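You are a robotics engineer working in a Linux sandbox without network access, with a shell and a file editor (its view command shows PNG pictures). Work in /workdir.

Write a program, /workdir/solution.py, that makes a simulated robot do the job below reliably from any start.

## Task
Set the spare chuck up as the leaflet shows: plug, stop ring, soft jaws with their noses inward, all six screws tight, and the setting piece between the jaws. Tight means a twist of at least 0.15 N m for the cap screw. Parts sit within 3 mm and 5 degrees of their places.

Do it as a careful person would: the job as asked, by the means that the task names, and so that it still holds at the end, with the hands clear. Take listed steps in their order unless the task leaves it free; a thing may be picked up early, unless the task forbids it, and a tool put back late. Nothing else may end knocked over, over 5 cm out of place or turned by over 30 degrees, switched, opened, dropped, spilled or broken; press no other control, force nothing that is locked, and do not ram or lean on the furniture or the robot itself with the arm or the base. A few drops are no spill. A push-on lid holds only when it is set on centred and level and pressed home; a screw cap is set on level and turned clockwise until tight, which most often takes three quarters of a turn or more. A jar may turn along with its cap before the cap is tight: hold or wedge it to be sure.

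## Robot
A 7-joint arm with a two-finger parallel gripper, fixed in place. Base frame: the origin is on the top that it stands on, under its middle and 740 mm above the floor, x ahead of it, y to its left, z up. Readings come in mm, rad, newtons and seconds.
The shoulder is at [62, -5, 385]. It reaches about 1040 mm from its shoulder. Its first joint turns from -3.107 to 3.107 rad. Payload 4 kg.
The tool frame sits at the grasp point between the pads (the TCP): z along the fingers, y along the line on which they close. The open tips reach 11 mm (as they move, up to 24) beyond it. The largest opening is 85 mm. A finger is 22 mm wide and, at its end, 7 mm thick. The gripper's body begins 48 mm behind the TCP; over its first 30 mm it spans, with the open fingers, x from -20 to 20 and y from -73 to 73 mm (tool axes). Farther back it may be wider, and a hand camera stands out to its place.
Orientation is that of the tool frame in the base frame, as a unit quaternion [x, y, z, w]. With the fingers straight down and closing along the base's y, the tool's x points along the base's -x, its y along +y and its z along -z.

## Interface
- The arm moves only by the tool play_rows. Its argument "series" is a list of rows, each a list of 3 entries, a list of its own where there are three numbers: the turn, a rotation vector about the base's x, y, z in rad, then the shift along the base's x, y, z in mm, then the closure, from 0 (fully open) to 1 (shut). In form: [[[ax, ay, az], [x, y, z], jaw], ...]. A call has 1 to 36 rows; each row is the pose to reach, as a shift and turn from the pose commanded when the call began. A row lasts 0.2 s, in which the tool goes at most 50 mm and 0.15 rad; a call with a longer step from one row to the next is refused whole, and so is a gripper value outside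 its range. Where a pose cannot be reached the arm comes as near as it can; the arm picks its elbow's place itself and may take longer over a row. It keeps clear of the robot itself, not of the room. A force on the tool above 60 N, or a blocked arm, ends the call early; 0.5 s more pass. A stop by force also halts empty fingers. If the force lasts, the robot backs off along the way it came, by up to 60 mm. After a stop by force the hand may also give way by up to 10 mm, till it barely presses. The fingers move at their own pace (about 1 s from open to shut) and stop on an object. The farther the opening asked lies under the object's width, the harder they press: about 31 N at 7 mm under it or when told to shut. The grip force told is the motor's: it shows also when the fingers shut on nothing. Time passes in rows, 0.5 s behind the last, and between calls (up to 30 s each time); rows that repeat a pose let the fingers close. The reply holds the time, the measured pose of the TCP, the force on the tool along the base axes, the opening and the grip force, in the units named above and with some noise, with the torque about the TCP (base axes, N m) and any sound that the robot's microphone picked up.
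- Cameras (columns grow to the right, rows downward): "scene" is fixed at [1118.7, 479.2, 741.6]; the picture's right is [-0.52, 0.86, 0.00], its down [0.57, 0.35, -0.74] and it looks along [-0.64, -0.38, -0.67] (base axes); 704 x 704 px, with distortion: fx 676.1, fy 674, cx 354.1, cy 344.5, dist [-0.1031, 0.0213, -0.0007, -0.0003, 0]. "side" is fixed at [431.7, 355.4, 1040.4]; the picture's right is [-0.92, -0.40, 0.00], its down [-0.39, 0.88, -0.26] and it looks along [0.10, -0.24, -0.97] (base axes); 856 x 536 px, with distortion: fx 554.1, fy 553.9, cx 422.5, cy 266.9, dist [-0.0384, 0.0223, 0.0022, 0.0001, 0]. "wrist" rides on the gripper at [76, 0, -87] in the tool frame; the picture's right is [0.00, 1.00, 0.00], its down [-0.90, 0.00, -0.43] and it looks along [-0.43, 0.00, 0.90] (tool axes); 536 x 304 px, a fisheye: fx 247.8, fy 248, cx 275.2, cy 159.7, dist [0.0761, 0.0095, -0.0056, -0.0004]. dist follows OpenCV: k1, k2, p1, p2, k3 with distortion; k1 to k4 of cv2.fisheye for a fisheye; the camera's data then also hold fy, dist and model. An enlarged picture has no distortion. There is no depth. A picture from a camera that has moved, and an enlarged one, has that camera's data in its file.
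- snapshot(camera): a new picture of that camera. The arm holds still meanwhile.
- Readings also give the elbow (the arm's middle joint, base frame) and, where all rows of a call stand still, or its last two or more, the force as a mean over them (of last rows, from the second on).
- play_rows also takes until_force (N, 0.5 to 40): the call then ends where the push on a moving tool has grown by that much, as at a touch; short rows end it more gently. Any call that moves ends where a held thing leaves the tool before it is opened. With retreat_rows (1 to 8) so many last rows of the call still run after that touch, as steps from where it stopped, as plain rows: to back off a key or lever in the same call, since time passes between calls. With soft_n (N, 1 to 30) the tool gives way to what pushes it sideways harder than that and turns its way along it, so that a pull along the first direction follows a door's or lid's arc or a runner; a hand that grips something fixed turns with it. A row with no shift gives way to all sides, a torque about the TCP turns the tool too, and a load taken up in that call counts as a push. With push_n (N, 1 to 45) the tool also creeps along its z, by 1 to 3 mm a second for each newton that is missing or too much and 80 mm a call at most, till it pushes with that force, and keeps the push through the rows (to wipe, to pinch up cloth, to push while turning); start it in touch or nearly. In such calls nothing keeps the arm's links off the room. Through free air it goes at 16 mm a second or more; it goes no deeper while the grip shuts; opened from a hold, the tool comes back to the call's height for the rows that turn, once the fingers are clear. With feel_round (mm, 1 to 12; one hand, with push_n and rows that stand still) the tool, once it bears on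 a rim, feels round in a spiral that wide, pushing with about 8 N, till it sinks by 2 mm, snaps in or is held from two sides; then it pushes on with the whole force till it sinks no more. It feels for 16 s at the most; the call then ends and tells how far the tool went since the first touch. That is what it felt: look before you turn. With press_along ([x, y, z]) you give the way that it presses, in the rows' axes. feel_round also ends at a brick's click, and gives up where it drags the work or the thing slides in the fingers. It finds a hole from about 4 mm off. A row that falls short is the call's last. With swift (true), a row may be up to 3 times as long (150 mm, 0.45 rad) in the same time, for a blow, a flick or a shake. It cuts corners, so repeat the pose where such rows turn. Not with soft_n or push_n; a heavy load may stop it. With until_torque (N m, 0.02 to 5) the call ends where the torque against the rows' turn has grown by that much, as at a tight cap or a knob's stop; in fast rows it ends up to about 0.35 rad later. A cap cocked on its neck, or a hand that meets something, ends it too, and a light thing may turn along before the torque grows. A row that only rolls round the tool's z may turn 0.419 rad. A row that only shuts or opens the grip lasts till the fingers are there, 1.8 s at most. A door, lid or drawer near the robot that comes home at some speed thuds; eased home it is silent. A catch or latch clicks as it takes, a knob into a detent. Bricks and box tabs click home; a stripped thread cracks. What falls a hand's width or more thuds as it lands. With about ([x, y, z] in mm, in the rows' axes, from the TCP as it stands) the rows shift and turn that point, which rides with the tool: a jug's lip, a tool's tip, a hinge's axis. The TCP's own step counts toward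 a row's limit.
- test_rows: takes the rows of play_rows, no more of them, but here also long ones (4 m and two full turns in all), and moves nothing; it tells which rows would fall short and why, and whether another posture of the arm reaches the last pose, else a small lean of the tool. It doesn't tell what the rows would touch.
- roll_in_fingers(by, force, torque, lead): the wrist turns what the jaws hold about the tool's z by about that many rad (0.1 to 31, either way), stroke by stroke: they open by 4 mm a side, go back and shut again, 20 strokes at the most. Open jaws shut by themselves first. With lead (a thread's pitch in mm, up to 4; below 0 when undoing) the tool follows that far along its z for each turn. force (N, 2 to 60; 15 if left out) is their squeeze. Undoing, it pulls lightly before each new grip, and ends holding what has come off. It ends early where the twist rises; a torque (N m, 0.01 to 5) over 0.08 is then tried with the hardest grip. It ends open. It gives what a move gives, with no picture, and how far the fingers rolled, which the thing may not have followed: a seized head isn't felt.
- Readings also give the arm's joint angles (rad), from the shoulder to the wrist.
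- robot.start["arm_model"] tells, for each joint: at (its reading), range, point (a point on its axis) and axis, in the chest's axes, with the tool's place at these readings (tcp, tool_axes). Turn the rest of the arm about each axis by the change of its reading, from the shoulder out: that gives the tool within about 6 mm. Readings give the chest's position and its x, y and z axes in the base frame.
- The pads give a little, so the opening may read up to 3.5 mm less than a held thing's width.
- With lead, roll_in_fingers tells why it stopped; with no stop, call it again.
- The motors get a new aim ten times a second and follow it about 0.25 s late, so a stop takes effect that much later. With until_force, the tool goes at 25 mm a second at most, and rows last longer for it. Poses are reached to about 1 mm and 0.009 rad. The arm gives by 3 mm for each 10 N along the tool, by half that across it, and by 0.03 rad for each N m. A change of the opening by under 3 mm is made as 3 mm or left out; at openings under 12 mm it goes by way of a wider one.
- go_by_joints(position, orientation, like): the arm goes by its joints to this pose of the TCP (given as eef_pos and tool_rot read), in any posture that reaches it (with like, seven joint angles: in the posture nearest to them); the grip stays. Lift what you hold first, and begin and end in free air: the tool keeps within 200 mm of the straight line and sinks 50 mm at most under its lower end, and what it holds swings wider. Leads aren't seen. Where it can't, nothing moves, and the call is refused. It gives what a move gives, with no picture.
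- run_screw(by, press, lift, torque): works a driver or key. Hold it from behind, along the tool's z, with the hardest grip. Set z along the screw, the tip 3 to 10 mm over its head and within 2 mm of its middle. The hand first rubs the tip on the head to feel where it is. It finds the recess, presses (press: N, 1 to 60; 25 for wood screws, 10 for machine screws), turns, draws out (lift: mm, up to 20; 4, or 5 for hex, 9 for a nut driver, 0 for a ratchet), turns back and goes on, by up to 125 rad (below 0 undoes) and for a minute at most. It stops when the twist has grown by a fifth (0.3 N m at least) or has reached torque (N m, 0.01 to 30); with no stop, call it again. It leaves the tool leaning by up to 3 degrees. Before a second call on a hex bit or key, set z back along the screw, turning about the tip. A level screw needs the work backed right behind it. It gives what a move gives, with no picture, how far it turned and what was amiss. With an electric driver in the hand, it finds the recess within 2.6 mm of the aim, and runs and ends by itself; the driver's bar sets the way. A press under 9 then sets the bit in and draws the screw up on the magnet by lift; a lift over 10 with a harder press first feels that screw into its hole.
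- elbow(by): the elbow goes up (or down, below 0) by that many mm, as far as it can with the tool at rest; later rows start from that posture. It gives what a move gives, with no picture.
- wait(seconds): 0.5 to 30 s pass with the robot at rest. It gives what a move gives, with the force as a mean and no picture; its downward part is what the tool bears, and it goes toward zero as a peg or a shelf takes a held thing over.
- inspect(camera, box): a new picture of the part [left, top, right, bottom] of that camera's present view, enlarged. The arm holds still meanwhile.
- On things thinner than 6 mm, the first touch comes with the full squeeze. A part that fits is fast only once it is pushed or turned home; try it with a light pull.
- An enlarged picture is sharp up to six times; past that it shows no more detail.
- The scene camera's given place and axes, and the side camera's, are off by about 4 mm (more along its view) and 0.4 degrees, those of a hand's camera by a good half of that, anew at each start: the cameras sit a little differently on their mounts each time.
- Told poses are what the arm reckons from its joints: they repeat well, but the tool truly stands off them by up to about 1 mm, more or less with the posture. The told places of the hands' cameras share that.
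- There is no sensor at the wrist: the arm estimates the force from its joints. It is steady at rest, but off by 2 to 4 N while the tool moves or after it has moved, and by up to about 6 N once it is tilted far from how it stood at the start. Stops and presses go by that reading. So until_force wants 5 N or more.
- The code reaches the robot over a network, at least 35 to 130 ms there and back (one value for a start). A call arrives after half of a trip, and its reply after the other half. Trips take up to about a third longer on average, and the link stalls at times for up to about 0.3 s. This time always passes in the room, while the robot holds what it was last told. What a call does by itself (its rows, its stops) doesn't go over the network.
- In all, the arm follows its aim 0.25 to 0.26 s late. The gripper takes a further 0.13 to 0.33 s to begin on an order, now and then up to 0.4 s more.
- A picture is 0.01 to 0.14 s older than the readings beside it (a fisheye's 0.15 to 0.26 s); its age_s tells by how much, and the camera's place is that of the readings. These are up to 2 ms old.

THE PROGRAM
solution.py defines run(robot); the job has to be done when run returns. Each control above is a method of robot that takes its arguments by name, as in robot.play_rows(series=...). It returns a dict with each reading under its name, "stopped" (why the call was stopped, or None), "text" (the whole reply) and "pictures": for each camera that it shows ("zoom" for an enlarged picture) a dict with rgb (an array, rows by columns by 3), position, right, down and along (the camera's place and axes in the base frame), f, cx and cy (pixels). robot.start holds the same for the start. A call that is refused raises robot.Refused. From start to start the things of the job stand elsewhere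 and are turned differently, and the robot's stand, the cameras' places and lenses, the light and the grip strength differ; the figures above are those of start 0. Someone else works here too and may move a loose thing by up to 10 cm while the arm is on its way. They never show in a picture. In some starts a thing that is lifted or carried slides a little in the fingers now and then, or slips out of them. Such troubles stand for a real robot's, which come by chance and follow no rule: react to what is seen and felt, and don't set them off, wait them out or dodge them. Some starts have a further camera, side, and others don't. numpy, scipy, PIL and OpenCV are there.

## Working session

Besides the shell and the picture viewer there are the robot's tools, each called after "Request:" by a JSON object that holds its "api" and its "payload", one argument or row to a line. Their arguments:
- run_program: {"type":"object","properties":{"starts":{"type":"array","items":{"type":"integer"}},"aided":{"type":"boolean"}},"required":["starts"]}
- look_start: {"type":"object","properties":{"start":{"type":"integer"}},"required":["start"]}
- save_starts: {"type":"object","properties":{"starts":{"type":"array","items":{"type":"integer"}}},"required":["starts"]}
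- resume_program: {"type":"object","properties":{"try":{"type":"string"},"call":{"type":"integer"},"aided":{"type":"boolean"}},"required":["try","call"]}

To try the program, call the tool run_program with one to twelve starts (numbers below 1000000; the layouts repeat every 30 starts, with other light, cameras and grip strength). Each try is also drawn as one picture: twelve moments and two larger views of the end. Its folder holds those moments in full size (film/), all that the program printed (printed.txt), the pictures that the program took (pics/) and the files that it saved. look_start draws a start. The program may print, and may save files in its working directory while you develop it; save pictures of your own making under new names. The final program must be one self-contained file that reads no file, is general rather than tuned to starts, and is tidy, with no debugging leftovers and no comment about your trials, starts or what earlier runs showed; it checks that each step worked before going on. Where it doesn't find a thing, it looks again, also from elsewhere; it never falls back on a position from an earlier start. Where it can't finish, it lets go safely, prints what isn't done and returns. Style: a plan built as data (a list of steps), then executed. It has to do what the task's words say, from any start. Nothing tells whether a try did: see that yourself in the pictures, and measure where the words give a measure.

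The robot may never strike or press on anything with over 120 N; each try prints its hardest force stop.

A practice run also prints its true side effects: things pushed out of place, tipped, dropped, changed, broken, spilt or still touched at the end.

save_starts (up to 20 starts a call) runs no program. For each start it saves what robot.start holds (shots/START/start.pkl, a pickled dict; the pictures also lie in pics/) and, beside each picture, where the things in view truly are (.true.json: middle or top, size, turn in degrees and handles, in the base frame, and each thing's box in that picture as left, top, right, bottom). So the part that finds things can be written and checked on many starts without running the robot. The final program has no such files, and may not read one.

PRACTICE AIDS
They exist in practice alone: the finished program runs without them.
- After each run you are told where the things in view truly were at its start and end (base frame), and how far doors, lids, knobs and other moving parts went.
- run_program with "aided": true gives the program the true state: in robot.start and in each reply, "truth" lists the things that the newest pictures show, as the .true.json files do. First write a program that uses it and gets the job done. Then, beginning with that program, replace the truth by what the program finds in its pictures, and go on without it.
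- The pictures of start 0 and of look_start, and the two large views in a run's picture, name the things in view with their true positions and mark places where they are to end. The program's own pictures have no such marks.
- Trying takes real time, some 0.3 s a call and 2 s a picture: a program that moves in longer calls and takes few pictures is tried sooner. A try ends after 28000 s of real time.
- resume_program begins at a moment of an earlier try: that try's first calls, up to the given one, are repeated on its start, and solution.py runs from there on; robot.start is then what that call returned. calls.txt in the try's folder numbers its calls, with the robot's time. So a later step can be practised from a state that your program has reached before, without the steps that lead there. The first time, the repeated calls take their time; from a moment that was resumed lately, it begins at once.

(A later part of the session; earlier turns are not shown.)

```bash
cd /workdir && cat src/c_vision* src/d_arm*
```

```text
# ---------------------------------------------------------------- pictures

def camera_pose(picture):
    axes = np.array([picture["right"], picture["down"], picture["along"]]).T
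    return pose(picture["position"], rot(rotvec(axes)))


def raw_pixels(picture, points):
    """Where points, given in the camera's frame, lie in its own distorted picture."""
    matrix = np.array([[picture["f"], 0, picture["cx"]], [0, picture.get("fy", picture["f"]), picture["cy"]], [0, 0, 1]])
    project = cv2.fisheye.projectPoints if picture.get("model") == "fisheye" else cv2.projectPoints
    distortion = np.array(picture.get("dist", np.zeros(4)), float)
    return project(np.reshape(points, (-1, 1, 3)), np.zeros(3), np.zeros(3), matrix, distortion)[0].reshape(-1, 2)


def sample(image, pixels):
    flat = np.ascontiguousarray(pixels, np.float32).reshape(-1, pixels.shape[-2], 2)
    values = cv2.remap(image, flat, None, cv2.INTER_LINEAR, borderMode=cv2.BORDER_REPLICATE)
    return values.reshape(pixels.shape[:-1] + image.shape[2:])


class View:
    """A picture without distortion, with the pose of its camera and the parts of the hand that hide things in it."""

    def __init__(self, picture):
        self.pose, self.screens = camera_pose(picture), []
        self.focal = np.array([picture["f"], picture.get("fy", picture["f"])])
        self.centre = np.array([picture["cx"], picture["cy"]]) - 0.5
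        self.rgb = np.ascontiguousarray(picture["rgb"])
        if "dist" in picture:
            matrix = np.vstack([np.c_[np.diag(self.focal), self.centre], Z])
            self.rgb = cv2.undistort(self.rgb, matrix, np.array(picture["dist"], float))
        self.size = np.array(self.rgb.shape[1::-1])
        self.tones = cv2.GaussianBlur(16 * np.sqrt(self.rgb.astype(np.float32)), (0, 0), 0.9)

    def colours(self):
        return colour_map(self)

    @property
    def eye(self):
        return self.pose[:3, 3]

    def project(self, points):
        local = (points - self.eye) @ self.pose[:3, :3]
        return local[..., :2] / np.maximum(local[..., 2:], 1.0) * self.focal + self.centre

    def on_plane(self, pixels, height):
        rays = np.c_[(pixels - self.centre) / self.focal, np.ones(len(pixels))] @ self.pose[:3, :3].T
        return self.eye + rays * (height - self.eye[2]) / np.minimum(rays[:, 2:], -1e-3)

    def shows(self, pixels, margin=2):
        return ((pixels > margin) & (pixels < self.size - 1 - margin)).all(axis=-1)

    def scale(self, point):
        """Pixels to the mm at that point."""
        return self.focal[0] / max((point - self.eye) @ self.pose[:3, 2], 1.0)

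    def normals(self, points, tangents):
        along = unit(self.project(points + 0.1 * tangents) - self.project(points))
        return along[..., ::-1] * (-1, 1)

    def edge_field(self, blur):
        """For each pixel a tensor that gives the strength, up to about 1, of an edge in any direction."""
        smooth = cv2.GaussianBlur(self.tones, (0, 0), max(0.5 * blur, 0.3))
        gx, gy = (cv2.Sobel(smooth, cv2.CV_32F, *order, scale=max(blur, 2.0) / 16) for order in ((1, 0), (0, 1)))
        tensor = np.dstack([(gx * gx).sum(axis=2), (gx * gy).sum(axis=2), (gy * gy).sum(axis=2)])
        return tensor / (tensor[..., :1] + tensor[..., 2:] + 12.0 ** 2)

    def nearest_edges(self, points, tangents, reach):
        """Searches across each model edge; gives the pixel found, the normal, and whether an edge is there."""
        pixels, normals = self.project(points), self.normals(points, tangents)
        count = max(4, int(2 * reach * self.scale(points.mean(axis=0))))
        steps = 0.5 * np.arange(-count - 2, count + 3)
        across = pixels[:, None] + steps[:, None] * normals[:, None]
        along = (normals[:, ::-1] * (1, -1))[:, None]
        profile = sum(sample(self.tones, across + side * along) for side in (-1.5, 0, 1.5)) / 3
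        slope = np.linalg.norm(profile[:, 2:] - profile[:, :-2], axis=2)
        before, peak, after, steps = slope[:, :-2], slope[:, 1:-1], slope[:, 2:], steps[2:-2]
        worth = np.where((peak >= before) & (peak > after), np.sqrt(peak), 0) * (1 - 0.6 * (steps / steps[-1]) ** 2)
        best = np.arange(len(points)), worth.argmax(axis=1)
        bend = np.minimum(before[best] - 2 * peak[best] + after[best], -1e-6)
        offset = steps[best[1]] + np.clip(0.25 * (before[best] - after[best]) / bend, -0.5, 0.5)
        found = (worth[best] > 0) & (peak[best] > 2.5) & self.shows(pixels)
        return pixels + offset[:, None] * normals, normals, found


Fit = namedtuple("Fit", "pose quality")
ON_A_TOP = np.array([20, 20, 0.01, 0.0005, 0.0005, 0.5])
NEARLY_LEVEL = np.array([3, 3, 2, 0.03, 0.03, 0.05])
IN_A_HOLE = np.array([3, 3, 0.01, 0.1, 0.1, 0.01])
AT_ONE_DEPTH = np.array([20, 20, 0.01, 0.5, 0.5, 0.5])
IN_THE_PADS = np.array([3, 0.5, 3, 0.01, 0.1, 0.01])


def edge_scores(view, field, shape, guess, shifts, screens=(), most=160):
    """How well the shape's edges fall on those of the field, for each shift from the guessed pose."""
    points, tangents = shape.visible(guess, view.eye, screens)
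    if len(points) < 8:
        return np.zeros(len(shifts))
    stride = 1 + len(points) // most
    points, tangents = carry(guess, points[::stride]), tangents[::stride] @ guess[:3, :3].T
    u, v = view.normals(points, tangents).T
    pixels = view.project(points + shifts[:, None])
    tensor = sample(field, pixels)
    across = tensor[..., 0] * u * u + 2 * tensor[..., 1] * u * v + tensor[..., 2] * v * v
    return ((1.5 * across - 0.5 * (tensor[..., 0] + tensor[..., 2])) * view.shows(pixels)).mean(axis=1)


def best_guesses(view, shape, guesses, shifts, blur, screens=(), keep=3):
    """Tries each guessed pose at each shift and gives those whose edges fall best on the picture's."""
    field = view.edge_field(blur * view.scale(carry(guesses[0], shape.middle)))
    scores = np.array([edge_scores(view, field, shape, guess, shifts, screens) for guess in guesses])
    return [shifted(guesses[at], shifts[scores[at].argmax()]) for at in np.argsort(-scores.max(axis=1))[:keep]]


def grid(first, second, reach, step):
    """Shifts that cover a disc in the plane of two directions."""
    steps = step * np.arange(-int(reach / step), int(reach / step) + 1)
    return np.array([a * first + b * second for a in steps for b in steps if np.hypot(a, b) <= reach + 1e-6])


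def softened(misses, scale):
    """Residuals in which stray edges count for little."""
    return np.sign(misses) * scale * np.sqrt(np.log1p((misses / scale) ** 2))


def refine(view, shape, guess, freedom=ON_A_TOP, axes=np.eye(3), screens=(), reaches=(2.0, 1.2, 0.7, 0.5)):
    """Fits the shape's edges to the picture. Freedom: how far it may shift along and turn about the axes."""
    pivot = carry(guess, shape.middle)
    scale = view.scale(pivot)
    grain = max(1.0, 3.0 / scale)
    change, quality = np.zeros(6), 0.0

    def moved(by):
        return shifted(turned(guess, axes @ by[3:], pivot), axes @ by[:3])

    def misses(by):
        return ((view.project(carry(moved(by), points[found])) - pixels[found]) * normals[found]).sum(axis=1) / scale

    for reach in reaches:
        place = moved(change)
        points, tangents = shape.visible(place, view.eye, [*view.screens, *screens])
        if len(points) < 20:
            return Fit(place, 0.0)
        pixels, normals, found = view.nearest_edges(carry(place, points), tangents @ place[:3, :3].T, reach * grain)
        change = least_squares(lambda by: np.append(softened(misses(by), 0.25 * reach * grain), 0.4 * by / freedom), change,
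                               x_scale=[1, 1, 1, 0.03, 0.03, 0.03], max_nfev=8).x
        quality = (np.abs(misses(change)) < 0.25 * grain).sum() / len(points)
    return Fit(moved(change), quality)


def best_fit(fits):
    return max(fits, key=lambda fit: fit.quality)

# ---------------------------------------------------------------- the arm

FINGERS_DOWN = np.diag([-1.0, 1.0, -1.0])
ROBOT_STAND = [box((-112, -127, 66), (112, 217, 102)), lathe((112, 0), (112, 70), sides=16),
               lathe((52, 100), (52, 440), sides=12) + (60, 0, 0), lathe((55, 100), (55, 1200), sides=12) + (-50, 165, 0)]


def tip_reach(opening):
    """How far the finger tips stand beyond the TCP; they swing on links of 57 mm."""
    return np.sqrt(57.15 ** 2 - (opening / 2 - 5) ** 2) - 32.7


def hand_axes(yaw, tilt=0.0):
    """Fingers down and the camera looking along yaw; a tilt leans the fingers to the camera's side."""
    return rot(yaw * Z) @ FINGERS_DOWN @ rot(tilt * Y)


def skin(low, high, spacing):
    """Points on the faces of a box."""
    ticks = [np.linspace(a, b, int(np.ceil(abs(b - a) / spacing)) + 1) for a, b in zip(low, high)]
    points = np.array(list(itertools.product(*ticks)))
    return points[((points == low) | (points == high)).any(axis=1)]


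HAND_BODY = np.vstack([skin((-20, -73, -80), (20, 73, -48), 16), skin((-44, -24, -115), (-20, 24, -70), 14),
                       skin((64, -15, -120), (100, 15, -82), 13), skin((30, -48, -175), (74, 48, -140), 16),
                       lathe(*[(41, z) for z in range(-92, -210, -14)], sides=16),
                       lathe(*[(52, z) for z in range(-210, -340, -30)], sides=12)])
PAD = np.vstack([skin((-11, 0, -18), (11, 7, 0), 5.5), skin((-12, 0, -38), (12, 12, -22), 8)])
KNUCKLE = skin((-19, 2, -62), (19, 31, -41), 12)


def hand_points(opening):
    """Points all over the hand, in the tool frame."""
    finger = np.vstack([PAD, KNUCKLE]) + (0, opening / 2, tip_reach(opening))
    return np.vstack([finger, finger * (1, -1, 1), HAND_BODY])


def hand_screens(opening, tool):
    """The fingers and the palm as bodies that hide things from a camera."""
    finger = np.vstack([box((-11.5, 0.1, -38), (11.5, 7.5, 0.5)), box((-13, 3, -50), (13, 14, -30))]) + (0, opening / 2, tip_reach(opening))
    return [Solid(carry(tool, corners)) for corners in (finger, finger * (1, -1, 1), box((-20, -73, -110), (20, 73, -48)))]


class Linkage:
    """The arm as shoulder, elbow and wrist, for planning."""

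    def __init__(self, start):
        model = start["arm_model"]
        points = np.array(model["point"])
        self.shoulder = start["chest position"] + points[0] * (1, 1, 0) + points[1] * Z
        self.upper, self.fore, self.hand = (np.linalg.norm(b - a) for a, b in
                                            ((points[1], points[3]), (points[3], points[5]), (points[5], model["tcp"])))
        self.low, self.high = np.array(model["range"]).T

    def forward(self, joints):
        upper = Rotation.from_euler("ZY", joints[:2]).as_matrix()
        fore = upper @ Rotation.from_euler("ZY", (-joints[2], joints[3])).as_matrix()
        hand = fore @ Rotation.from_euler("ZYZ", (-joints[4], joints[5], np.pi - joints[6])).as_matrix()
        return pose(self.shoulder + self.upper * upper[:, 2] + self.fore * fore[:, 2] + self.hand * hand[:, 2], hand)

    def follow(self, joints, tool):
        """The joint angles nearest to these that give the pose."""
        def misses(trial):
            reached = self.forward(trial)
            return np.r_[(reached - tool)[:3, 3], 300 * rotvec(reached[:3, :3] @ tool[:3, :3].T), 10 * (trial - joints)]

        return least_squares(misses, joints, max_nfev=12).x

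    def posture(self, tool, spare=3.0):
        """Joint angles for the pose with the elbow as nearly on top as may be, or None if it is out of reach."""
        wrist = tool[:3, 3] - self.hand * tool[:3, 2] - self.shoulder
        span = np.linalg.norm(wrist)
        longest, shortest = (np.hypot(self.upper + self.fore * np.cos(bend), self.fore * np.sin(bend))
                             for bend in (self.low[3], self.high[3]))
        if not shortest + spare < span < longest - spare:
            return None
        bend = np.arccos((span ** 2 - self.upper ** 2 - self.fore ** 2) / (2 * self.upper * self.fore))
        lift = np.arctan2(self.fore * np.sin(bend), self.upper + self.fore * np.cos(bend))
        on_top = rot(lift * unit(np.cross(wrist, Z))) @ unit(wrist)
        for swivel in (0, 0.25, -0.25, 0.5, -0.5):
            elbow = rot(swivel * unit(wrist)) @ on_top
            first = heading(elbow), angle_between(Z, elbow)
            upper = Rotation.from_euler("ZY", first).as_matrix()
            third = -heading(upper.T @ (wrist - self.upper * elbow))
            rest = (upper @ Rotation.from_euler("ZY", (-third, bend)).as_matrix()).T @ tool[:3, :3]
            fifth, sixth = heading(rest[:, 2]), angle_between(Z, rest[:, 2])
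            if abs(fifth) > np.pi / 2:
                fifth, sixth = wrap(fifth + np.pi), -sixth
            last = heading((Rotation.from_euler("ZY", (fifth, sixth)).as_matrix().T @ rest)[:, 0])
            joints = np.array([*first, third, bend, -fifth, sixth, wrap(np.pi - last)])
            margin = np.array([0.1, 0.1, 0.1, 0, 0.1, 0.1, 0.2])
            if (joints > self.low + margin).all() and (joints < self.high - margin).all():
                return joints
        return None


class Arm:
    """Moves to absolute poses and takes pictures."""

    def __init__(self, robot):
        self.robot = robot
        self.linkage = Linkage(robot.start)
        self.cameras = robot.start["pictures"]
        self.take(robot.start)
        self.aim = self.tool
        self.mount = self.told_mount = inverse(self.tool) @ camera_pose(self.cameras["wrist"])
        self.closure = 1 - min(self.opening / 85, 1)
        self.corrections = {camera: np.zeros(3) for camera in self.cameras if camera != "wrist"}

    def take(self, reading):
        self.reading = reading
        self.tool = pose(reading["eef_pos"], Rotation.from_quat(reading["tool_rot"]).as_matrix())
        self.joints = np.array(reading["joint angles"])
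        self.opening = reading["grip_width"]
        self.settled = False

    def call(self, control, aim, **arguments):
        """Runs a control; the aim is the pose that it leaves commanded. Gives the reason if it was stopped."""
        try:
            self.take(getattr(self.robot, control)(**arguments))
        except self.robot.Refused as refusal:
            raise Trouble(f"the robot refused {control}: {refusal}") from None
        self.aim = self.tool if self.reading["stopped"] else aim
        return self.reading["stopped"]

    def play(self, poses, rests=0, **options):
        """Goes through the poses, one to a row, and stays at the last one for some more rows."""
        poses = poses + poses[-1:] * rests
        for first in range(0, len(poses), 36):
            part, rows, turn = poses[first:first + 36], [], np.zeros(3)
            for frame in part:
                short = rotvec(frame[:3, :3] @ self.aim[:3, :3].T)
                turn = min(short, short - 2 * np.pi * unit(short), key=lambda way: np.linalg.norm(way - turn))
                rows.append([turn.tolist(), (frame[:3, 3] - self.aim[:3, 3]).tolist(), self.closure])
            stopped = self.call("play_rows", part[-1], series=rows, **options)
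            if stopped:
                return stopped
        self.settled = rests > 0
        return None

    def move(self, *goals, speed=150, **options):
        """Goes straight from each pose to the next."""
        poses = []
        for start, goal in zip((self.aim, *goals), goals):
            distance, angle = gap(start, goal)
            count = int(np.ceil(max(distance / (0.2 * speed), angle / 0.1, 1)))
            poses += [between(start, goal, row / count) for row in range(1, count + 1)]
        return self.play(poses, **options)

    def feel_to(self, *goals, force=8, speed=25):
        """Goes slowly, up to a touch on the last stretch; tells whether there was one."""
        start, goal = (self.aim, *goals)[-2:]
        stopped = self.move(*goals, speed=speed, until_force=force)
        if stopped:
            way = goal[:3, 3] - start[:3, 3]
            on_line = between(start, goal, (self.tool[:3, 3] - start[:3, 3]) @ way / (way @ way))
            if gap(on_line, self.tool)[0] < 1.5:
                self.aim = on_line
        return bool(stopped)

    def swing_to(self, goal, joints, halvings=2):
        """Goes by the joints, and in shorter stretches where the robot refuses the whole."""
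        quaternion = Rotation.from_matrix(goal[:3, :3]).as_quat()
        try:
            return self.call("go_by_joints", goal, position=goal[:3, 3].tolist(), orientation=quaternion.tolist(), like=joints.tolist())
        except Trouble:
            if not halvings:
                raise
        middle = (self.joints + joints) / 2
        return self.swing_to(self.linkage.forward(middle), middle, halvings - 1) or self.swing_to(goal, joints, halvings - 1)

    def grip(self, opening):
        self.closure = float(np.clip(1 - opening / 85, 0, 1))
        self.call("play_rows", self.aim, series=[[[0, 0, 0], [0, 0, 0], self.closure]])
        self.settled = True

    def rest(self):
        self.call("wait", self.aim, seconds=0.5)
        self.settled = True

    def view(self, picture, camera):
        """The picture with the best known pose of its camera."""
        view = View(picture)
        if camera == "wrist":
            view.tool = self.tool = pose(self.tool[:3, 3], view.pose[:3, :3] @ self.told_mount[:3, :3].T)
            view.pose, view.screens = self.tool @ self.mount, hand_screens(self.opening, self.tool)
        else:
            view.pose = shifted(view.pose, self.corrections[camera])
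        return view

    def snapshot(self, camera):
        return self.view(self.robot.snapshot(camera=camera)["pictures"][camera], camera)

    def look(self, point, radius, camera="wrist"):
        """An enlarged picture of a ball round the point, or of the nearest place that the camera sees."""
        picture = self.cameras[camera]
        if not self.settled:
            self.rest()
        frame = self.tool @ self.mount if camera == "wrist" else shifted(camera_pose(picture), self.corrections[camera])
        local, size = carry(inverse(frame), point), np.array(picture["rgb"].shape[1::-1])
        pixel = np.clip(raw_pixels(picture, local)[0], 0, size)
        half = max(picture["f"] * np.arctan2(radius, np.linalg.norm(local)), 30)
        edges = *np.maximum(pixel - half, 0), *np.minimum(pixel + half, size)
        return self.view(self.robot.inspect(camera=camera, box=[int(edge) for edge in edges])["pictures"]["zoom"], camera)


def calibrate(views, places, mount):
    """Fits the chuck's pose and the true place of the hand's camera to pictures from several sides.

    `places` are the poses in which each picture by itself shows the chuck.
    """
    freedom = np.array([20, 20, 0.02, 0.004, 0.004, 0.5, 3, 3, 3, 0.006, 0.006, 0.006])
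    change, first = np.zeros(12), places[0]

    def apply(by):
        true_mount = mount @ pose(by[6:9], rot(by[9:]))
        for view in views:
            view.pose = view.tool @ true_mount
        return shifted(turned(first, by[3:6], carry(first, FACE * Z)), by[:3]), true_mount

    def misses(by):
        chuck = apply(by)[0]
        return np.concatenate([((view.project(carry(chuck, points[found])) - pixels[found]) * normals[found]).sum(axis=1)
                               / view.scale(carry(chuck, FACE * Z)) for view, points, pixels, normals, found in matches])

    for reach, softness in ((2.5, 3.0), (2.0, 0.5), (1.2, 0.3), (0.8, 0.2), (0.8, 0.2)):
        matches = []
        for view, place in zip(views, places):
            points, tangents = CHUCK.visible(place, view.eye)
            matches.append((view, points, *view.nearest_edges(carry(place, points), tangents @ place[:3, :3].T, reach)))
        change = least_squares(lambda by: np.append(softened(misses(by), softness), 0.4 * by / freedom), change,
                               x_scale=[1, 1, 1, 0.01, 0.01, 0.01] * 2, max_nfev=15).x
        places = [apply(change)[0]] * len(views)
    quality = (np.abs(misses(change)) < 0.4).sum() / sum(len(match[1]) for match in matches)
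    return (*apply(change), quality)
```

```bash
cd /workdir && cat src/e_finding* src/f_planning*
```

```text
# ---------------------------------------------------------------- finding things

BENCH_TINT = np.array([0.25, -0.28])               # log(red / green), log(blue / green)
TINTS = {"bench": (0, 0), "steel": (-0.24, 0.27), "blue": (-0.66, 0.74), "red": (1.1, -0.1),
         "orange": (0.43, -0.48), "brass": (-0.04, -0.53), "other": (-0.55, 0.1)}
COLOURS = [*TINTS, "black"]
SURE_FIT, FAIR_FIT = 0.65, 0.45                    # shares of a thing's edges that a close picture shows in their places

# A score over 1 comes from a close look. A thing that has `fallen` may lie in any way.
Sighting = namedtuple("Sighting", "stance pose score fallen", defaults=[False])


def colour_map(view):
    """Names each pixel's colour, judged against the bench's in the same picture."""
    light = np.log(cv2.GaussianBlur(view.rgb.astype(np.float32), (0, 0), 0.8) + 4)
    tints = light[..., [0, 2]] - light[..., 1:2]
    bench, brightness = BENCH_TINT, np.log(95)
    for window in (0.12, 0.08):
        near = np.linalg.norm(tints - bench, axis=2) < window
        if near.mean() > 0.03:
            bench, brightness = np.median(tints[near], axis=0), np.median(light[..., 1][near])
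    names = np.argmin([np.linalg.norm(tints - bench - tint, axis=2) for tint in TINTS.values()], axis=0)
    dark = np.isin(names, [COLOURS.index("steel"), COLOURS.index("other")]) & (light[..., 1] < brightness - 0.3)
    return np.where(dark, COLOURS.index("black"), names)


def share(view, points, colour):
    """Which part of the points, along their last but one axis, has that colour in the picture."""
    pixels = view.project(points)
    columns, rows = np.moveaxis(np.clip(pixels.round(), 0, view.size - 1).astype(int), -1, 0)
    shown = view.shows(pixels, 0)
    return ((view.colours[rows, columns] == COLOURS.index(colour)) & shown).sum(axis=-1) / np.maximum(shown.sum(axis=-1), 0.6 * shown.shape[-1])


def colour_score(view, stance, places, yaw):
    """How well the colours fit the thing standing on the bench at each of the places."""
    top, rim, ground = (places[:, None] + points @ rot(yaw * Z).T for points in (stance.top, stance.rim, stance.ground))
    return share(view, top, stance.colour) * (1 - share(view, rim, stance.colour)) * np.minimum(share(view, ground, "bench") / 0.3, 1)


def in_sight(view, points, screens):
    return view.shows(view.project(points)) & unhidden(points, view.eye, [*view.screens, *screens])


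def yaws(stance, step):
    span = 2 * np.pi / stance.turns
    count = max(1, round(span / step))
    return (np.arange(count) - count // 2) * span / count


def under_colour(view, colour, height, step, centre, reach):
    """Places on the bench, near the centre, over which that colour would lie if it were at that height."""
    pixels = np.argwhere(view.colours[::2, ::2] == COLOURS.index(colour))[:, ::-1] * 2.0
    places = np.unique((view.on_plane(pixels, height) / step).round(), axis=0) * (step, step, 0)
    return places[np.linalg.norm((places - centre)[:, :2], axis=1) < reach]


def colour_peaks(view, stance, centre, reach, screens):
    """Level poses at which the colours suggest the thing, the likeliest first."""
    step, height = stance.half.min() / 3, stance.top[:, 2].mean()
    places = under_colour(view, stance.colour, height, step, centre, reach)
    places = places[in_sight(view, places + height * Z, screens)]
    if not len(places):
        return []
    turns = yaws(stance, 15 * DEG)
    scores = np.array([colour_score(view, stance, places, yaw) for yaw in turns])
    best, peaks = scores.max(axis=0), []
    while len(peaks) < 8 and best.max() > 0.25:
        at = best.argmax()
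        peaks.append(level(*places[at], turns[scores[:, at].argmax()]))
        best[np.linalg.norm(places - places[at], axis=1) < 1.2 * stance.half.max()] = 0
    return peaks


def pin_down(view, stance, guess, reach, screens=(), turning=True):
    """The best fit of a resting thing's edges within some reach of a guessed level pose."""
    blur = max(0.8, reach / 6, 1.5 / view.scale(guess[:3, 3]))
    turns = yaws(stance, min(2 * blur / stance.half.max(), 0.2)) if turning else [0.0]
    guesses = best_guesses(view, stance.shape, [guess @ level(0, 0, 0, yaw) @ stance.rest for yaw in turns],
                           grid(X, Y, reach, blur / 1.5), blur, [*view.screens, *screens], keep=4)
    fit = best_fit(refine(view, stance.shape, start, screens=screens) for start in guesses)
    if stance is SCREW_IN_BLOCK and fit.quality < SURE_FIT:
        return best_fit([fit, refine(view, stance.shape, fit.pose, IN_A_HOLE, screens=screens)])
    return fit


def footing(stance, place):
    """The level pose under a resting thing."""
    frame = place @ inverse(stance.rest)
    return level(*frame[:3, 3], heading(frame[:3, 0]))


def sightings(view, stance, centre, reach, screens=()):
    """Where the picture shows things in this stance, the surest first."""
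    found = []
    for peak in colour_peaks(view, stance, centre, reach, screens):
        fit = pin_down(view, stance, peak, 0.6 * stance.half.min() + 3, screens)
        foot = footing(stance, fit.pose)
        score = fit.quality * colour_score(view, stance, foot[None, :3, 3], heading(foot[:3, 0]))[0]
        found.append(Sighting(stance, fit.pose, score))
    return sorted(found, key=lambda sighting: -sighting.score)


def find_leaflet(view, centre):
    """The leaflet's pose and how well its drawings and its lower edge fit there."""
    anchor = LEAFLET_SPOTS[0][1][0]
    places = under_colour(view, "brass", anchor[2], 4, centre, 600)
    best = Fit(None, 0.0)
    for yaw in np.arange(0, 360, 1.5) * DEG if len(places) else ():
        origins = places - rot(yaw * Z) @ (anchor * (1, 1, 0))
        scores = np.prod([(share(view, origins[:, None] + spots @ rot(yaw * Z).T, colour) + 0.2) / 1.2
                          for colour, spots in LEAFLET_SPOTS], axis=0)
        if scores.max() > best.quality:
            best = Fit(level(*origins[scores.argmax()], yaw), scores.max())
    return best


def fit_in_fingers(view, shape, expected, tool):
    """Fits a held thing, which may have slid and turned in the plane of the pads."""
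    across, closing, along = tool[:3, :3].T
    guesses = [turned(expected, degrees * DEG * closing, carry(tool, 15 * Z)) for degrees in np.arange(-16, 16.1, 2)]
    guesses = [expected, *best_guesses(view, shape, guesses, grid(across, along, 14, 1.0), 1.2, view.screens, keep=2)]

    def credibility(fit):
        slide = np.linalg.norm(carry(fit.pose, shape.middle) - carry(expected, shape.middle))
        return fit.quality - (0.25 * slide + 5 * gap(fit.pose, expected)[1]) / shape.radius

    fits = [refine(view, shape, guess, IN_THE_PADS, tool[:3, :3]) for guess in guesses]
    return max(fits, key=lambda fit: credibility(fit) + 0.06 * (fit is fits[0]))


def likeliest_slide(view, point, shift, depth_doubt):
    """Weighs the shift that one picture shows: its depth is in doubt, and a held thing mostly slides downward."""
    ray, likely = unit(point - view.eye), np.diag([0.5, 0.5, 4.0]) ** 2
    return likely @ np.linalg.solve(likely + 0.3 ** 2 * np.eye(3) + depth_doubt ** 2 * np.outer(ray, ray), shift)


def anchor(sighting):
    return carry(sighting.pose, sighting.stance.anchor)


def edge_peaks(view, stance, centre, reach, bodies):
    """Sightings of the thing on the bench or on top of a body, wherever its colour and its edges suggest it."""
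    step, scale = np.clip(stance.half.min() / 4, 1.6, 3), view.scale(centre)
    rest = shifted(stance.rest, -carry(stance.rest, stance.anchor) * (1, 1, 0))
    places = centre * (1, 1, 0) + grid(X, Y, reach, step)
    places[:, 2] = terrain(places, bodies)
    anchors = places + carry(rest, stance.anchor)
    gaps = np.ones((1 + int(stance.half.min() * scale),) * 2, np.uint8)
    coloured = cv2.morphologyEx((view.colours == COLOURS.index(stance.colour)).astype(np.uint8), cv2.MORPH_CLOSE, gaps)
    likely = np.concatenate([sample(coloured, pixels) for pixels in np.array_split(view.project(anchors), 16)]) > 0
    likely &= places[:, 2] < stance.ceiling
    places = places[likely][in_sight(view, anchors[likely], bodies)]
    field, found = view.edge_field(1.3 * step * scale), []
    tiles = (places / 50).round()
    for tile in np.unique(tiles, axis=0):
        own = places[(tiles == tile).all(axis=1)]
        guesses = [level(*own.mean(axis=0), yaw) @ rest for yaw in yaws(stance, 2.5 * step / stance.half.max())]
        scores = np.array([edge_scores(view, field, stance.shape, guess, own - own.mean(axis=0), most=90) for guess in guesses])
        turn, at = np.unravel_index(scores.argmax(), scores.shape)
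        found.append(Sighting(stance, shifted(guesses[turn], own[at] - own.mean(axis=0)), scores.max()))
    return found


def attitudes(shape, step=15 * DEG):
    """Turns that cover all the ways in which the shape may lie."""
    angles = []
    for tip in np.arange(0, np.pi + 0.01, step):
        spins = np.linspace(0, 2 * np.pi, 1 if shape.round else max(1, round(2 * np.pi * np.sin(tip) / step)), endpoint=False)
        angles += [(yaw, tip, spin) for yaw in np.arange(0, 2 * np.pi - 0.01, step) for spin in spins]
    return Rotation.from_euler("ZYZ", angles).as_matrix()


def daylight(shape, place, bodies):
    """The gap under a thing in that pose; below zero where it would stick in the bench or in a body."""
    points = carry(place, shape.points)
    return min(points[:, 2].min(), clearance(points, bodies), clearance(carry(place, [shape.middle]), bodies))


def level_fit(view, sighting, bodies):
    """The thing near the sighting, in whichever stance it fits best as it rests on a level top."""
    pixel, found = view.project(anchor(sighting)[None]), []
    supports = {round(footing(sighting.stance, sighting.pose)[2, 3]), round(float(terrain(anchor(sighting), bodies)))}
    for stance, support in itertools.product(stances_of(sighting.stance.name), supports):
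        rest = shifted(stance.rest, -carry(stance.rest, stance.anchor) * (1, 1, 0))
        place = view.on_plane(pixel, support + carry(rest, stance.anchor)[2])[0]
        guesses = [level(*place[:2], support, yaw) @ rest for yaw in yaws(stance, 4 / stance.half.max())]
        fit = best_fit(refine(view, stance.shape, guess, screens=bodies)
                       for guess in best_guesses(view, stance.shape, guesses, grid(X, Y, 11, 1.3), 2.0, view.screens))
        rests = support < stance.ceiling and abs(daylight(stance.shape, fit.pose, bodies)) < 2
        found.append(Sighting(stance, fit.pose, fit.quality * rests))
    return max(found, key=lambda seen: seen.score)


def resting_fit(view, shape, place, bodies, blur):
    """Fits a thing in any attitude, at the depth at which it touches what it lies on."""
    ray = unit(carry(place, shape.middle) - view.eye)
    for reaches in ((2 * blur, 2 * blur, blur), (2.0, 1.2), (0.7, 0.5)):
        fit = refine(view, shape, place, AT_ONE_DEPTH, rot(swing(Z, ray)), bodies, reaches)
        place = fit.pose
        for step in (16, 8, 4, 2, 1, 0.5, 0.25):
            place = shifted(place, np.sign(daylight(shape, place, bodies)) * step * ray)
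    like_a_hole = shape is SCREW and abs(place[:3, 2] @ ray) > 0.94 and abs(place[2, 2]) > 0.65
    return Fit(place, fit.quality * (gap(place, fit.pose)[0] < 4 and not like_a_hole))


def leaning_fit(view, sighting, bodies, guesses):
    """The thing near the sighting, however it leans; its stance is the one that comes nearest."""
    shape = sighting.stance.shape
    fit = best_fit(resting_fit(view, shape, guess, bodies, 2.0) for guess in guesses)
    if fit.quality < SURE_FIT + 0.1:
        blur = 1 + shape.radius / 18
        guesses = [pose(anchor(sighting) - axes @ sighting.stance.anchor, axes) for axes in attitudes(shape)]
        guesses = best_guesses(view, shape, guesses, grid(*view.pose[:3, :2].T, 5 * blur, blur), blur, keep=10)
        fit = best_fit([fit, *(resting_fit(view, shape, guess, bodies, blur) for guess in guesses)])

    def upright_share(stance):
        """The cosine of the lean from that stance."""
        up, own = fit.pose[2, :3], stance.rest[2, :3]
        return np.cos(np.arccos(up[2]) - np.arccos(own[2])) if shape.round else up @ own

    stance = max(stances_of(sighting.stance.name), key=upright_share)
    spin = heading(fit.pose[2, :3]) - heading(stance.rest[2, :3]) if shape.round else 0
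    return Sighting(stance, fit.pose @ level(0, 0, 0, spin), fit.quality)


def identify(view, sighting, bodies):
    """How the thing near a sighting lies: flat on a level top, unless another way fits clearly better."""
    flat = level_fit(view, sighting, bodies)
    leaning = leaning_fit(view, sighting, bodies, [sighting.pose, flat.pose]) if flat.score < SURE_FIT + 0.1 else flat
    return leaning if leaning.score > flat.score + 0.1 else flat

# ---------------------------------------------------------------- what stands where, and how to take hold of it

STAND_OFF = 45.0                                   # from where the hand looks at a thing to where it grips it
CARRYING_HEIGHT = 52.0                             # of a load's underside: just over the loose parts
TILTS = [0] + [sign * degrees for degrees in (6, 12, 18, 24, 30, 38, 46, 54) for sign in (1, -1)]

# A way to hold a thing: the tool's pose in the thing's frame, the width gripped, the opening to come in with,
# and a rank that is higher for a poorer hold.
Hold = namedtuple("Hold", "tool width opening rank")

# Where a thing is to go, in which stance: it is guided over the last `entry` mm, let go `drop` mm over its place,
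# and has to end within `play` mm of it. `turns` counts the turns about the vertical that are as good as this one.
Seat = namedtuple("Seat", "stance place turns entry drop play")


def variants(shape, place, turns):
    return [turned(place, 2 * np.pi * k / turns * Z, carry(place, shape.middle * Z)) for k in range(turns)]


@functools.cache
def holds(stance):
    """All ways to hold a thing that rests like this; the pads close level and may lean along their width."""
    found = []
    for (rank, grip), degrees in itertools.product(enumerate(stance.grips), TILTS):
        if abs(degrees) > grip.lean:
            continue
        tilt = degrees * DEG
        sine, cosine = abs(np.sin(tilt)), np.cos(tilt)
        from_end = max((grip.depth - 11 * sine) / cosine, 0.6 * grip.depth)
        off_middle = np.sign(tilt) * (11 - (grip.depth - from_end * cosine) / max(sine, 1e-6))
        for way in grip.ways or np.arange(24) * 15 * DEG:
            axes = hand_axes(way - np.pi / 2, tilt)
            tool = pose(carry(stance.rest, grip.point) + axes @ (off_middle, 0, from_end - tip_reach(grip.width)), axes)
            opening = min(grip.width + (9 if grip.width < 15 else 14), 85)
            found.append(Hold(inverse(stance.rest) @ tool, grip.width, opening, 4 * rank))
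    return found


def backed(tool, distance):
    return shifted(tool, -distance * tool[:3, 2])


def strain(linkage, tool):
    """How awkward a pose is for the arm; infinite where it is out of reach."""
    joints, tilt = linkage.posture(tool), angle_between(-Z, tool[:3, 2]) / DEG
    if joints is None or tilt > max(TILTS) + 3:
        return np.inf
    return tilt / (6 if tool[2, 0] > 0 else 8) + max(tilt - 38, 0) / 2 + 8 * max(0.6 - joints[3], joints[3] - 2.48, 0) + 0.3 * abs(joints[6]) + abs(joints[2])


def crowding(linkage, stations, bodies):
    """How tight it is for the hand at these (pose, opening); infinite where it does not fit or reach."""
    hand = np.vstack([carry(tool, hand_points(opening)) for tool, opening in stations])
    if hand[:, 2].min() < 1 or any(linkage.posture(tool) is None for tool, _ in stations[1:]):
        return np.inf
    room = clearance(hand, bodies, 10)
    return (10 - room) ** 2 / 25 if room > 0.8 else np.inf


def cheapest(options, rough_cost, further_cost):
    """The option with the least sum of two costs, or None; the second is only worked out where it can matter."""
    best, least = None, np.inf
    for cost, option in sorted(((rough_cost(option), option) for option in options), key=lambda entry: entry[0]):
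        if cost >= least:
            break
        cost += further_cost(option)
        if cost < least:
            best, least = option, cost
    return best


def best_variant(linkage, seat, hold, bodies):
    """The turn of the seat that is handiest with this hold, or None."""
    def tool(place, height):
        return shifted(place, (seat.drop + height) * Z) @ hold.tool

    return cheapest(variants(seat.stance.shape, seat.place, seat.turns), lambda place: strain(linkage, tool(place, 0)), lambda place: crowding(
        linkage, [(tool(place, 0), hold.width), (tool(place, 0), hold.width + 7), (tool(place, STAND_OFF), hold.width + 7)], bodies))


def choose_hold(linkage, sighting, seats, bodies, near):
    """The first of the seats that some hold serves: the thing's pose, the handiest such hold and that seat, or None.

    Holds that are turned like the pose `near` are preferred.
    """
    stance = sighting.stance
    places = variants(stance.shape, sighting.pose, 2 if stance.quarters and stance.turns == 2 else 1)
    options = list(itertools.product(places, holds(stance)))
    tools = [place @ hold.tool for place, hold in options]
    ranks = [hold.rank + strain(linkage, tool) + 0.5 * min(gap(tool, near)[1], 1) for tool, (_, hold) in zip(tools, options)]

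    @functools.cache
    def taking(at):
        tool, hold = tools[at], options[at][1]
        return crowding(linkage, [(tool, hold.opening), (tool, hold.width), (backed(tool, 15), hold.opening),
                                  (backed(tool, STAND_OFF), hold.opening), (shifted(tool, 40 * Z), hold.width)], bodies)

    def placing(at, seat):
        hold = options[at][1]
        place = best_variant(linkage, seat, hold, bodies) if taking(at) < np.inf else None
        return np.inf if place is None else 0.4 * strain(linkage, shifted(place, seat.drop * Z) @ hold.tool)

    usable = [at for at in np.argsort(ranks) if ranks[at] < np.inf]
    for seat in seats if any(taking(at) < np.inf for at in usable) else ():
        best = cheapest(usable, ranks.__getitem__, lambda at: taking(at) + placing(at, seat))
        if best is not None:
            return (*options[best], seat)
    return None


def choose_push(linkage, sighting, bodies):
    """Where the shut fingers start and end a push that brings a thing out into the open, or None."""
    shape = sighting.stance.shape
    points, middle = carry(sighting.pose, shape.points[::3]), carry(sighting.pose, shape.middle)
    floor, surroundings = points[:, 2].min(), grid(X, Y, shape.radius + 14, 4)

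    def frees(angle, length):
        ground = terrain(middle + length * towards(angle) + surroundings, bodies)
        path = np.vstack([points + share * length * towards(angle) + 2 * Z for share in np.linspace(0, 1, 9)])
        return np.ptp(ground) < 2 and clearance(path, bodies) > -1.5

    def ends(push):
        (angle, length), turn, tilt, aside = push
        way, axes = towards(angle), hand_axes(angle + turn * DEG, tilt * DEG)
        tips = box((-11, -7, tip_reach(0) - 12), (11, 7, tip_reach(0))) @ axes.T
        start = middle + (((points - middle) @ way).min() - (tips @ way).max() - 3) * way + aside * np.cross(Z, way)
        start[2] = floor + 2.5 - tips[:, 2].min()
        return pose(start, axes), pose(start + length * way, axes)

    def tightness(push):
        first, last = ends(push)
        return crowding(linkage, [(between(first, last, share), 0) for share in np.linspace(0, 1, 7)]
                        + [(backed(tool, distance), 0) for tool in (first, last) for distance in (15, STAND_OFF)], bodies)

    moves = [(degrees * DEG, length) for degrees in range(0, 360, 10) for length in (25, 40, 60, 85, 120) if frees(degrees * DEG, length)]
    push = cheapest(itertools.product(moves, (0, 90, 180, 270), (0, 18, -18, 36, -36), (0, 5, -5, 9, -9)),
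                    lambda push: push[0][1] / 6 + abs(push[3]) / 3 + strain(linkage, ends(push)[0]), tightness)
    return push and ends(push)


def among(sighting, others):
    return any(sighting is other for other in others)


class Bench:
    """What is known of the things on the bench. Its frame lies under the chuck, with y towards the front edge."""

    def __init__(self):
        self.frame = None
        self.fixed = [Solid(corners) for corners in ROBOT_STAND]
        self.fitted, self.loose = [], []
        self.in_holes = []                         # the screws and the key, as they stand in their holders
        self.mistakes = []                         # sightings that a closer look or a grip did not bear out

    def bodies(self, without=()):
        others = [seen for seen in self.fitted + self.loose if not among(seen, without)]
        return self.fixed + [body for seen in others for body in seen.stance.shape.bodies(seen.pose)]

    def known(self, name):
        """The sightings of things with this name, the surest first."""
        return sorted((seen for seen in self.loose if seen.stance.name == name), key=lambda seen: -seen.score)

    def is_news(self, view, sighting):
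        """Whether a sighting lies on the bench, and not on the line of sight of a like thing that is known already."""
        point = anchor(sighting)
        x, y, _ = carry(inverse(self.frame), point)
        return abs(x) < 520 and -300 < y < 270 and all(
            np.linalg.norm(view.project(anchor(seen)) - view.project(point)) > seen.stance.half.min() * view.scale(point)
            for seen in self.fitted + self.loose if seen.stance.name == sighting.stance.name)

    def doubts(self, sighting):
        """How often a like sighting has proved wrong."""
        return sum(seen.stance is sighting.stance and np.linalg.norm(anchor(seen) - anchor(sighting)) < 12 for seen in self.mistakes)

    def free_holes(self, name):
        """The places in the thing's holder in which none is known to stand."""
        bodies = self.bodies()
        return [hole for hole in self.in_holes if hole.stance.name == name and clearance(anchor(hole)[None], bodies) > 0]

    def forget(self, sighting):
        self.loose = [seen for seen in self.loose if seen is not sighting]

    def note(self, sighting):
        """Takes in a sighting, unless a surer one fills its place."""
        def covers(one, other):
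            top = carry(inverse(footing(other.stance, other.pose)) @ footing(one.stance, one.pose), one.stance.top)
            return (np.abs(top[:, :2]) < 0.8 * other.stance.half).all(axis=1).any()

        def piled(one, other):
            return max(one.score, other.score) > 1 and min(one.score, other.score) > 0.45 and apart(one.pose, other.pose) > 14

        rivals = [seen for seen in self.loose if (covers(seen, sighting) or covers(sighting, seen)) and not piled(seen, sighting)]
        if all(seen.score < sighting.score for seen in rivals):
            self.loose = [seen for seen in self.loose if not among(seen, rivals)] + [sighting]

    def scan(self, view, stances):
        """Notes the things that a wide picture shows on the bench."""
        for stance in stances:
            for sighting in sightings(view, stance, self.frame[:3, 3], 600, self.bodies(without=self.known(stance.name))):
                if sighting.score > 0.3 and clearance(carry(sighting.pose, [stance.shape.middle]), self.fixed) > 2:
                    self.note(sighting)

    def free_spots(self, sighting, linkage):
        """Places with room to put a thing down and grip it anew, the handiest first."""
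        bodies, room = self.bodies(without=[sighting]), sighting.stance.shape.radius + 25
        spots = [carry(self.frame, (x, y, 0)) for x in range(-340, 341, 40) for y in range(-120, 121, 40)]
        rooms = [clearance(spot + np.array([5 * Z, 60 * Z]), bodies, room + 40) for spot in spots]
        costs = [abs(np.linalg.norm((spot - linkage.shoulder)[:2]) - 560) + 0.3 * np.linalg.norm(spot - anchor(sighting)) - 2 * free
                 for spot, free in zip(spots, rooms)]
        return [spots[at] for at in np.argsort(costs) if rooms[at] > room]

    def advances(self, sighting, seat, linkage):
        """Places that bring a thing on, the most direct first: its seat, then those where it stands more nearly upright."""
        yield seat
        if seat.entry > seat.drop + 10:
            yield seat._replace(drop=seat.drop + 7)
        name, quarters = sighting.stance.name, sighting.stance.quarters
        for drop, spot, stance in itertools.product((0, 6, 12), self.free_spots(sighting, linkage)[:5:2], stances_of(name)):
            if stance.quarters == quarters - 1:
                yield Seat(stance, level(*spot) @ stance.rest, 24, drop, drop, 8)

    def clearings(self, sighting, linkage):
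        """Free spots to which a thing may be moved as it lies, to be gripped anew."""
        stances = stances_of(sighting.stance.name)
        stance = sighting.stance if sighting.stance in stances else stances[0]
        for drop, spot, aside in itertools.product((0, 6), self.free_spots(sighting, linkage)[:5:2], (60, -60, 0, 100, -100, 180)):
            yaw = heading(linkage.shoulder - spot) - heading(stance.rest[:3, 2]) + aside * DEG
            yield Seat(stance, level(*spot, yaw) @ stance.rest, 1, drop, drop, 8)

    def route(self, start, end, radius):
        """Up to two places by which to carry a load, so that it is over bare bench for as much of the way as may be."""
        bodies, footprint = self.bodies(), np.vstack([np.zeros(3), circle((0, 0, 0), radius, 6)[0]])

        def risk(first, last):
            points = line(first, last, 10)[0]
            uneven = np.ptp(terrain(points[:, None] + footprint, bodies), axis=1)
            return (3 + np.minimum(uneven, 30) + 30 * (carry(inverse(self.frame), points)[:, 1] > FRONT_MARGIN)).sum()

        start, end = start * (1, 1, 0), end * (1, 1, 0)
        feet = [foot for reach in (80, 115, 150) for foot in circle(end, reach, 12)[0]
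                if terrain(circle(foot, radius + 20, 16)[0], bodies).max() < 15]
        routes = [[foot] if not aside else [(start + foot) / 2 + aside * np.cross(Z, unit(foot - start)), foot]
                  for foot in feet for aside in (0, 45, -45, 90, -90)]
        return min([[], *routes], key=lambda route: 15 * len(route) + sum(map(risk, [start, *route], [*route, end]))
                   + (200 if not route and terrain(end, bodies) > CARRYING_HEIGHT else 0))
```

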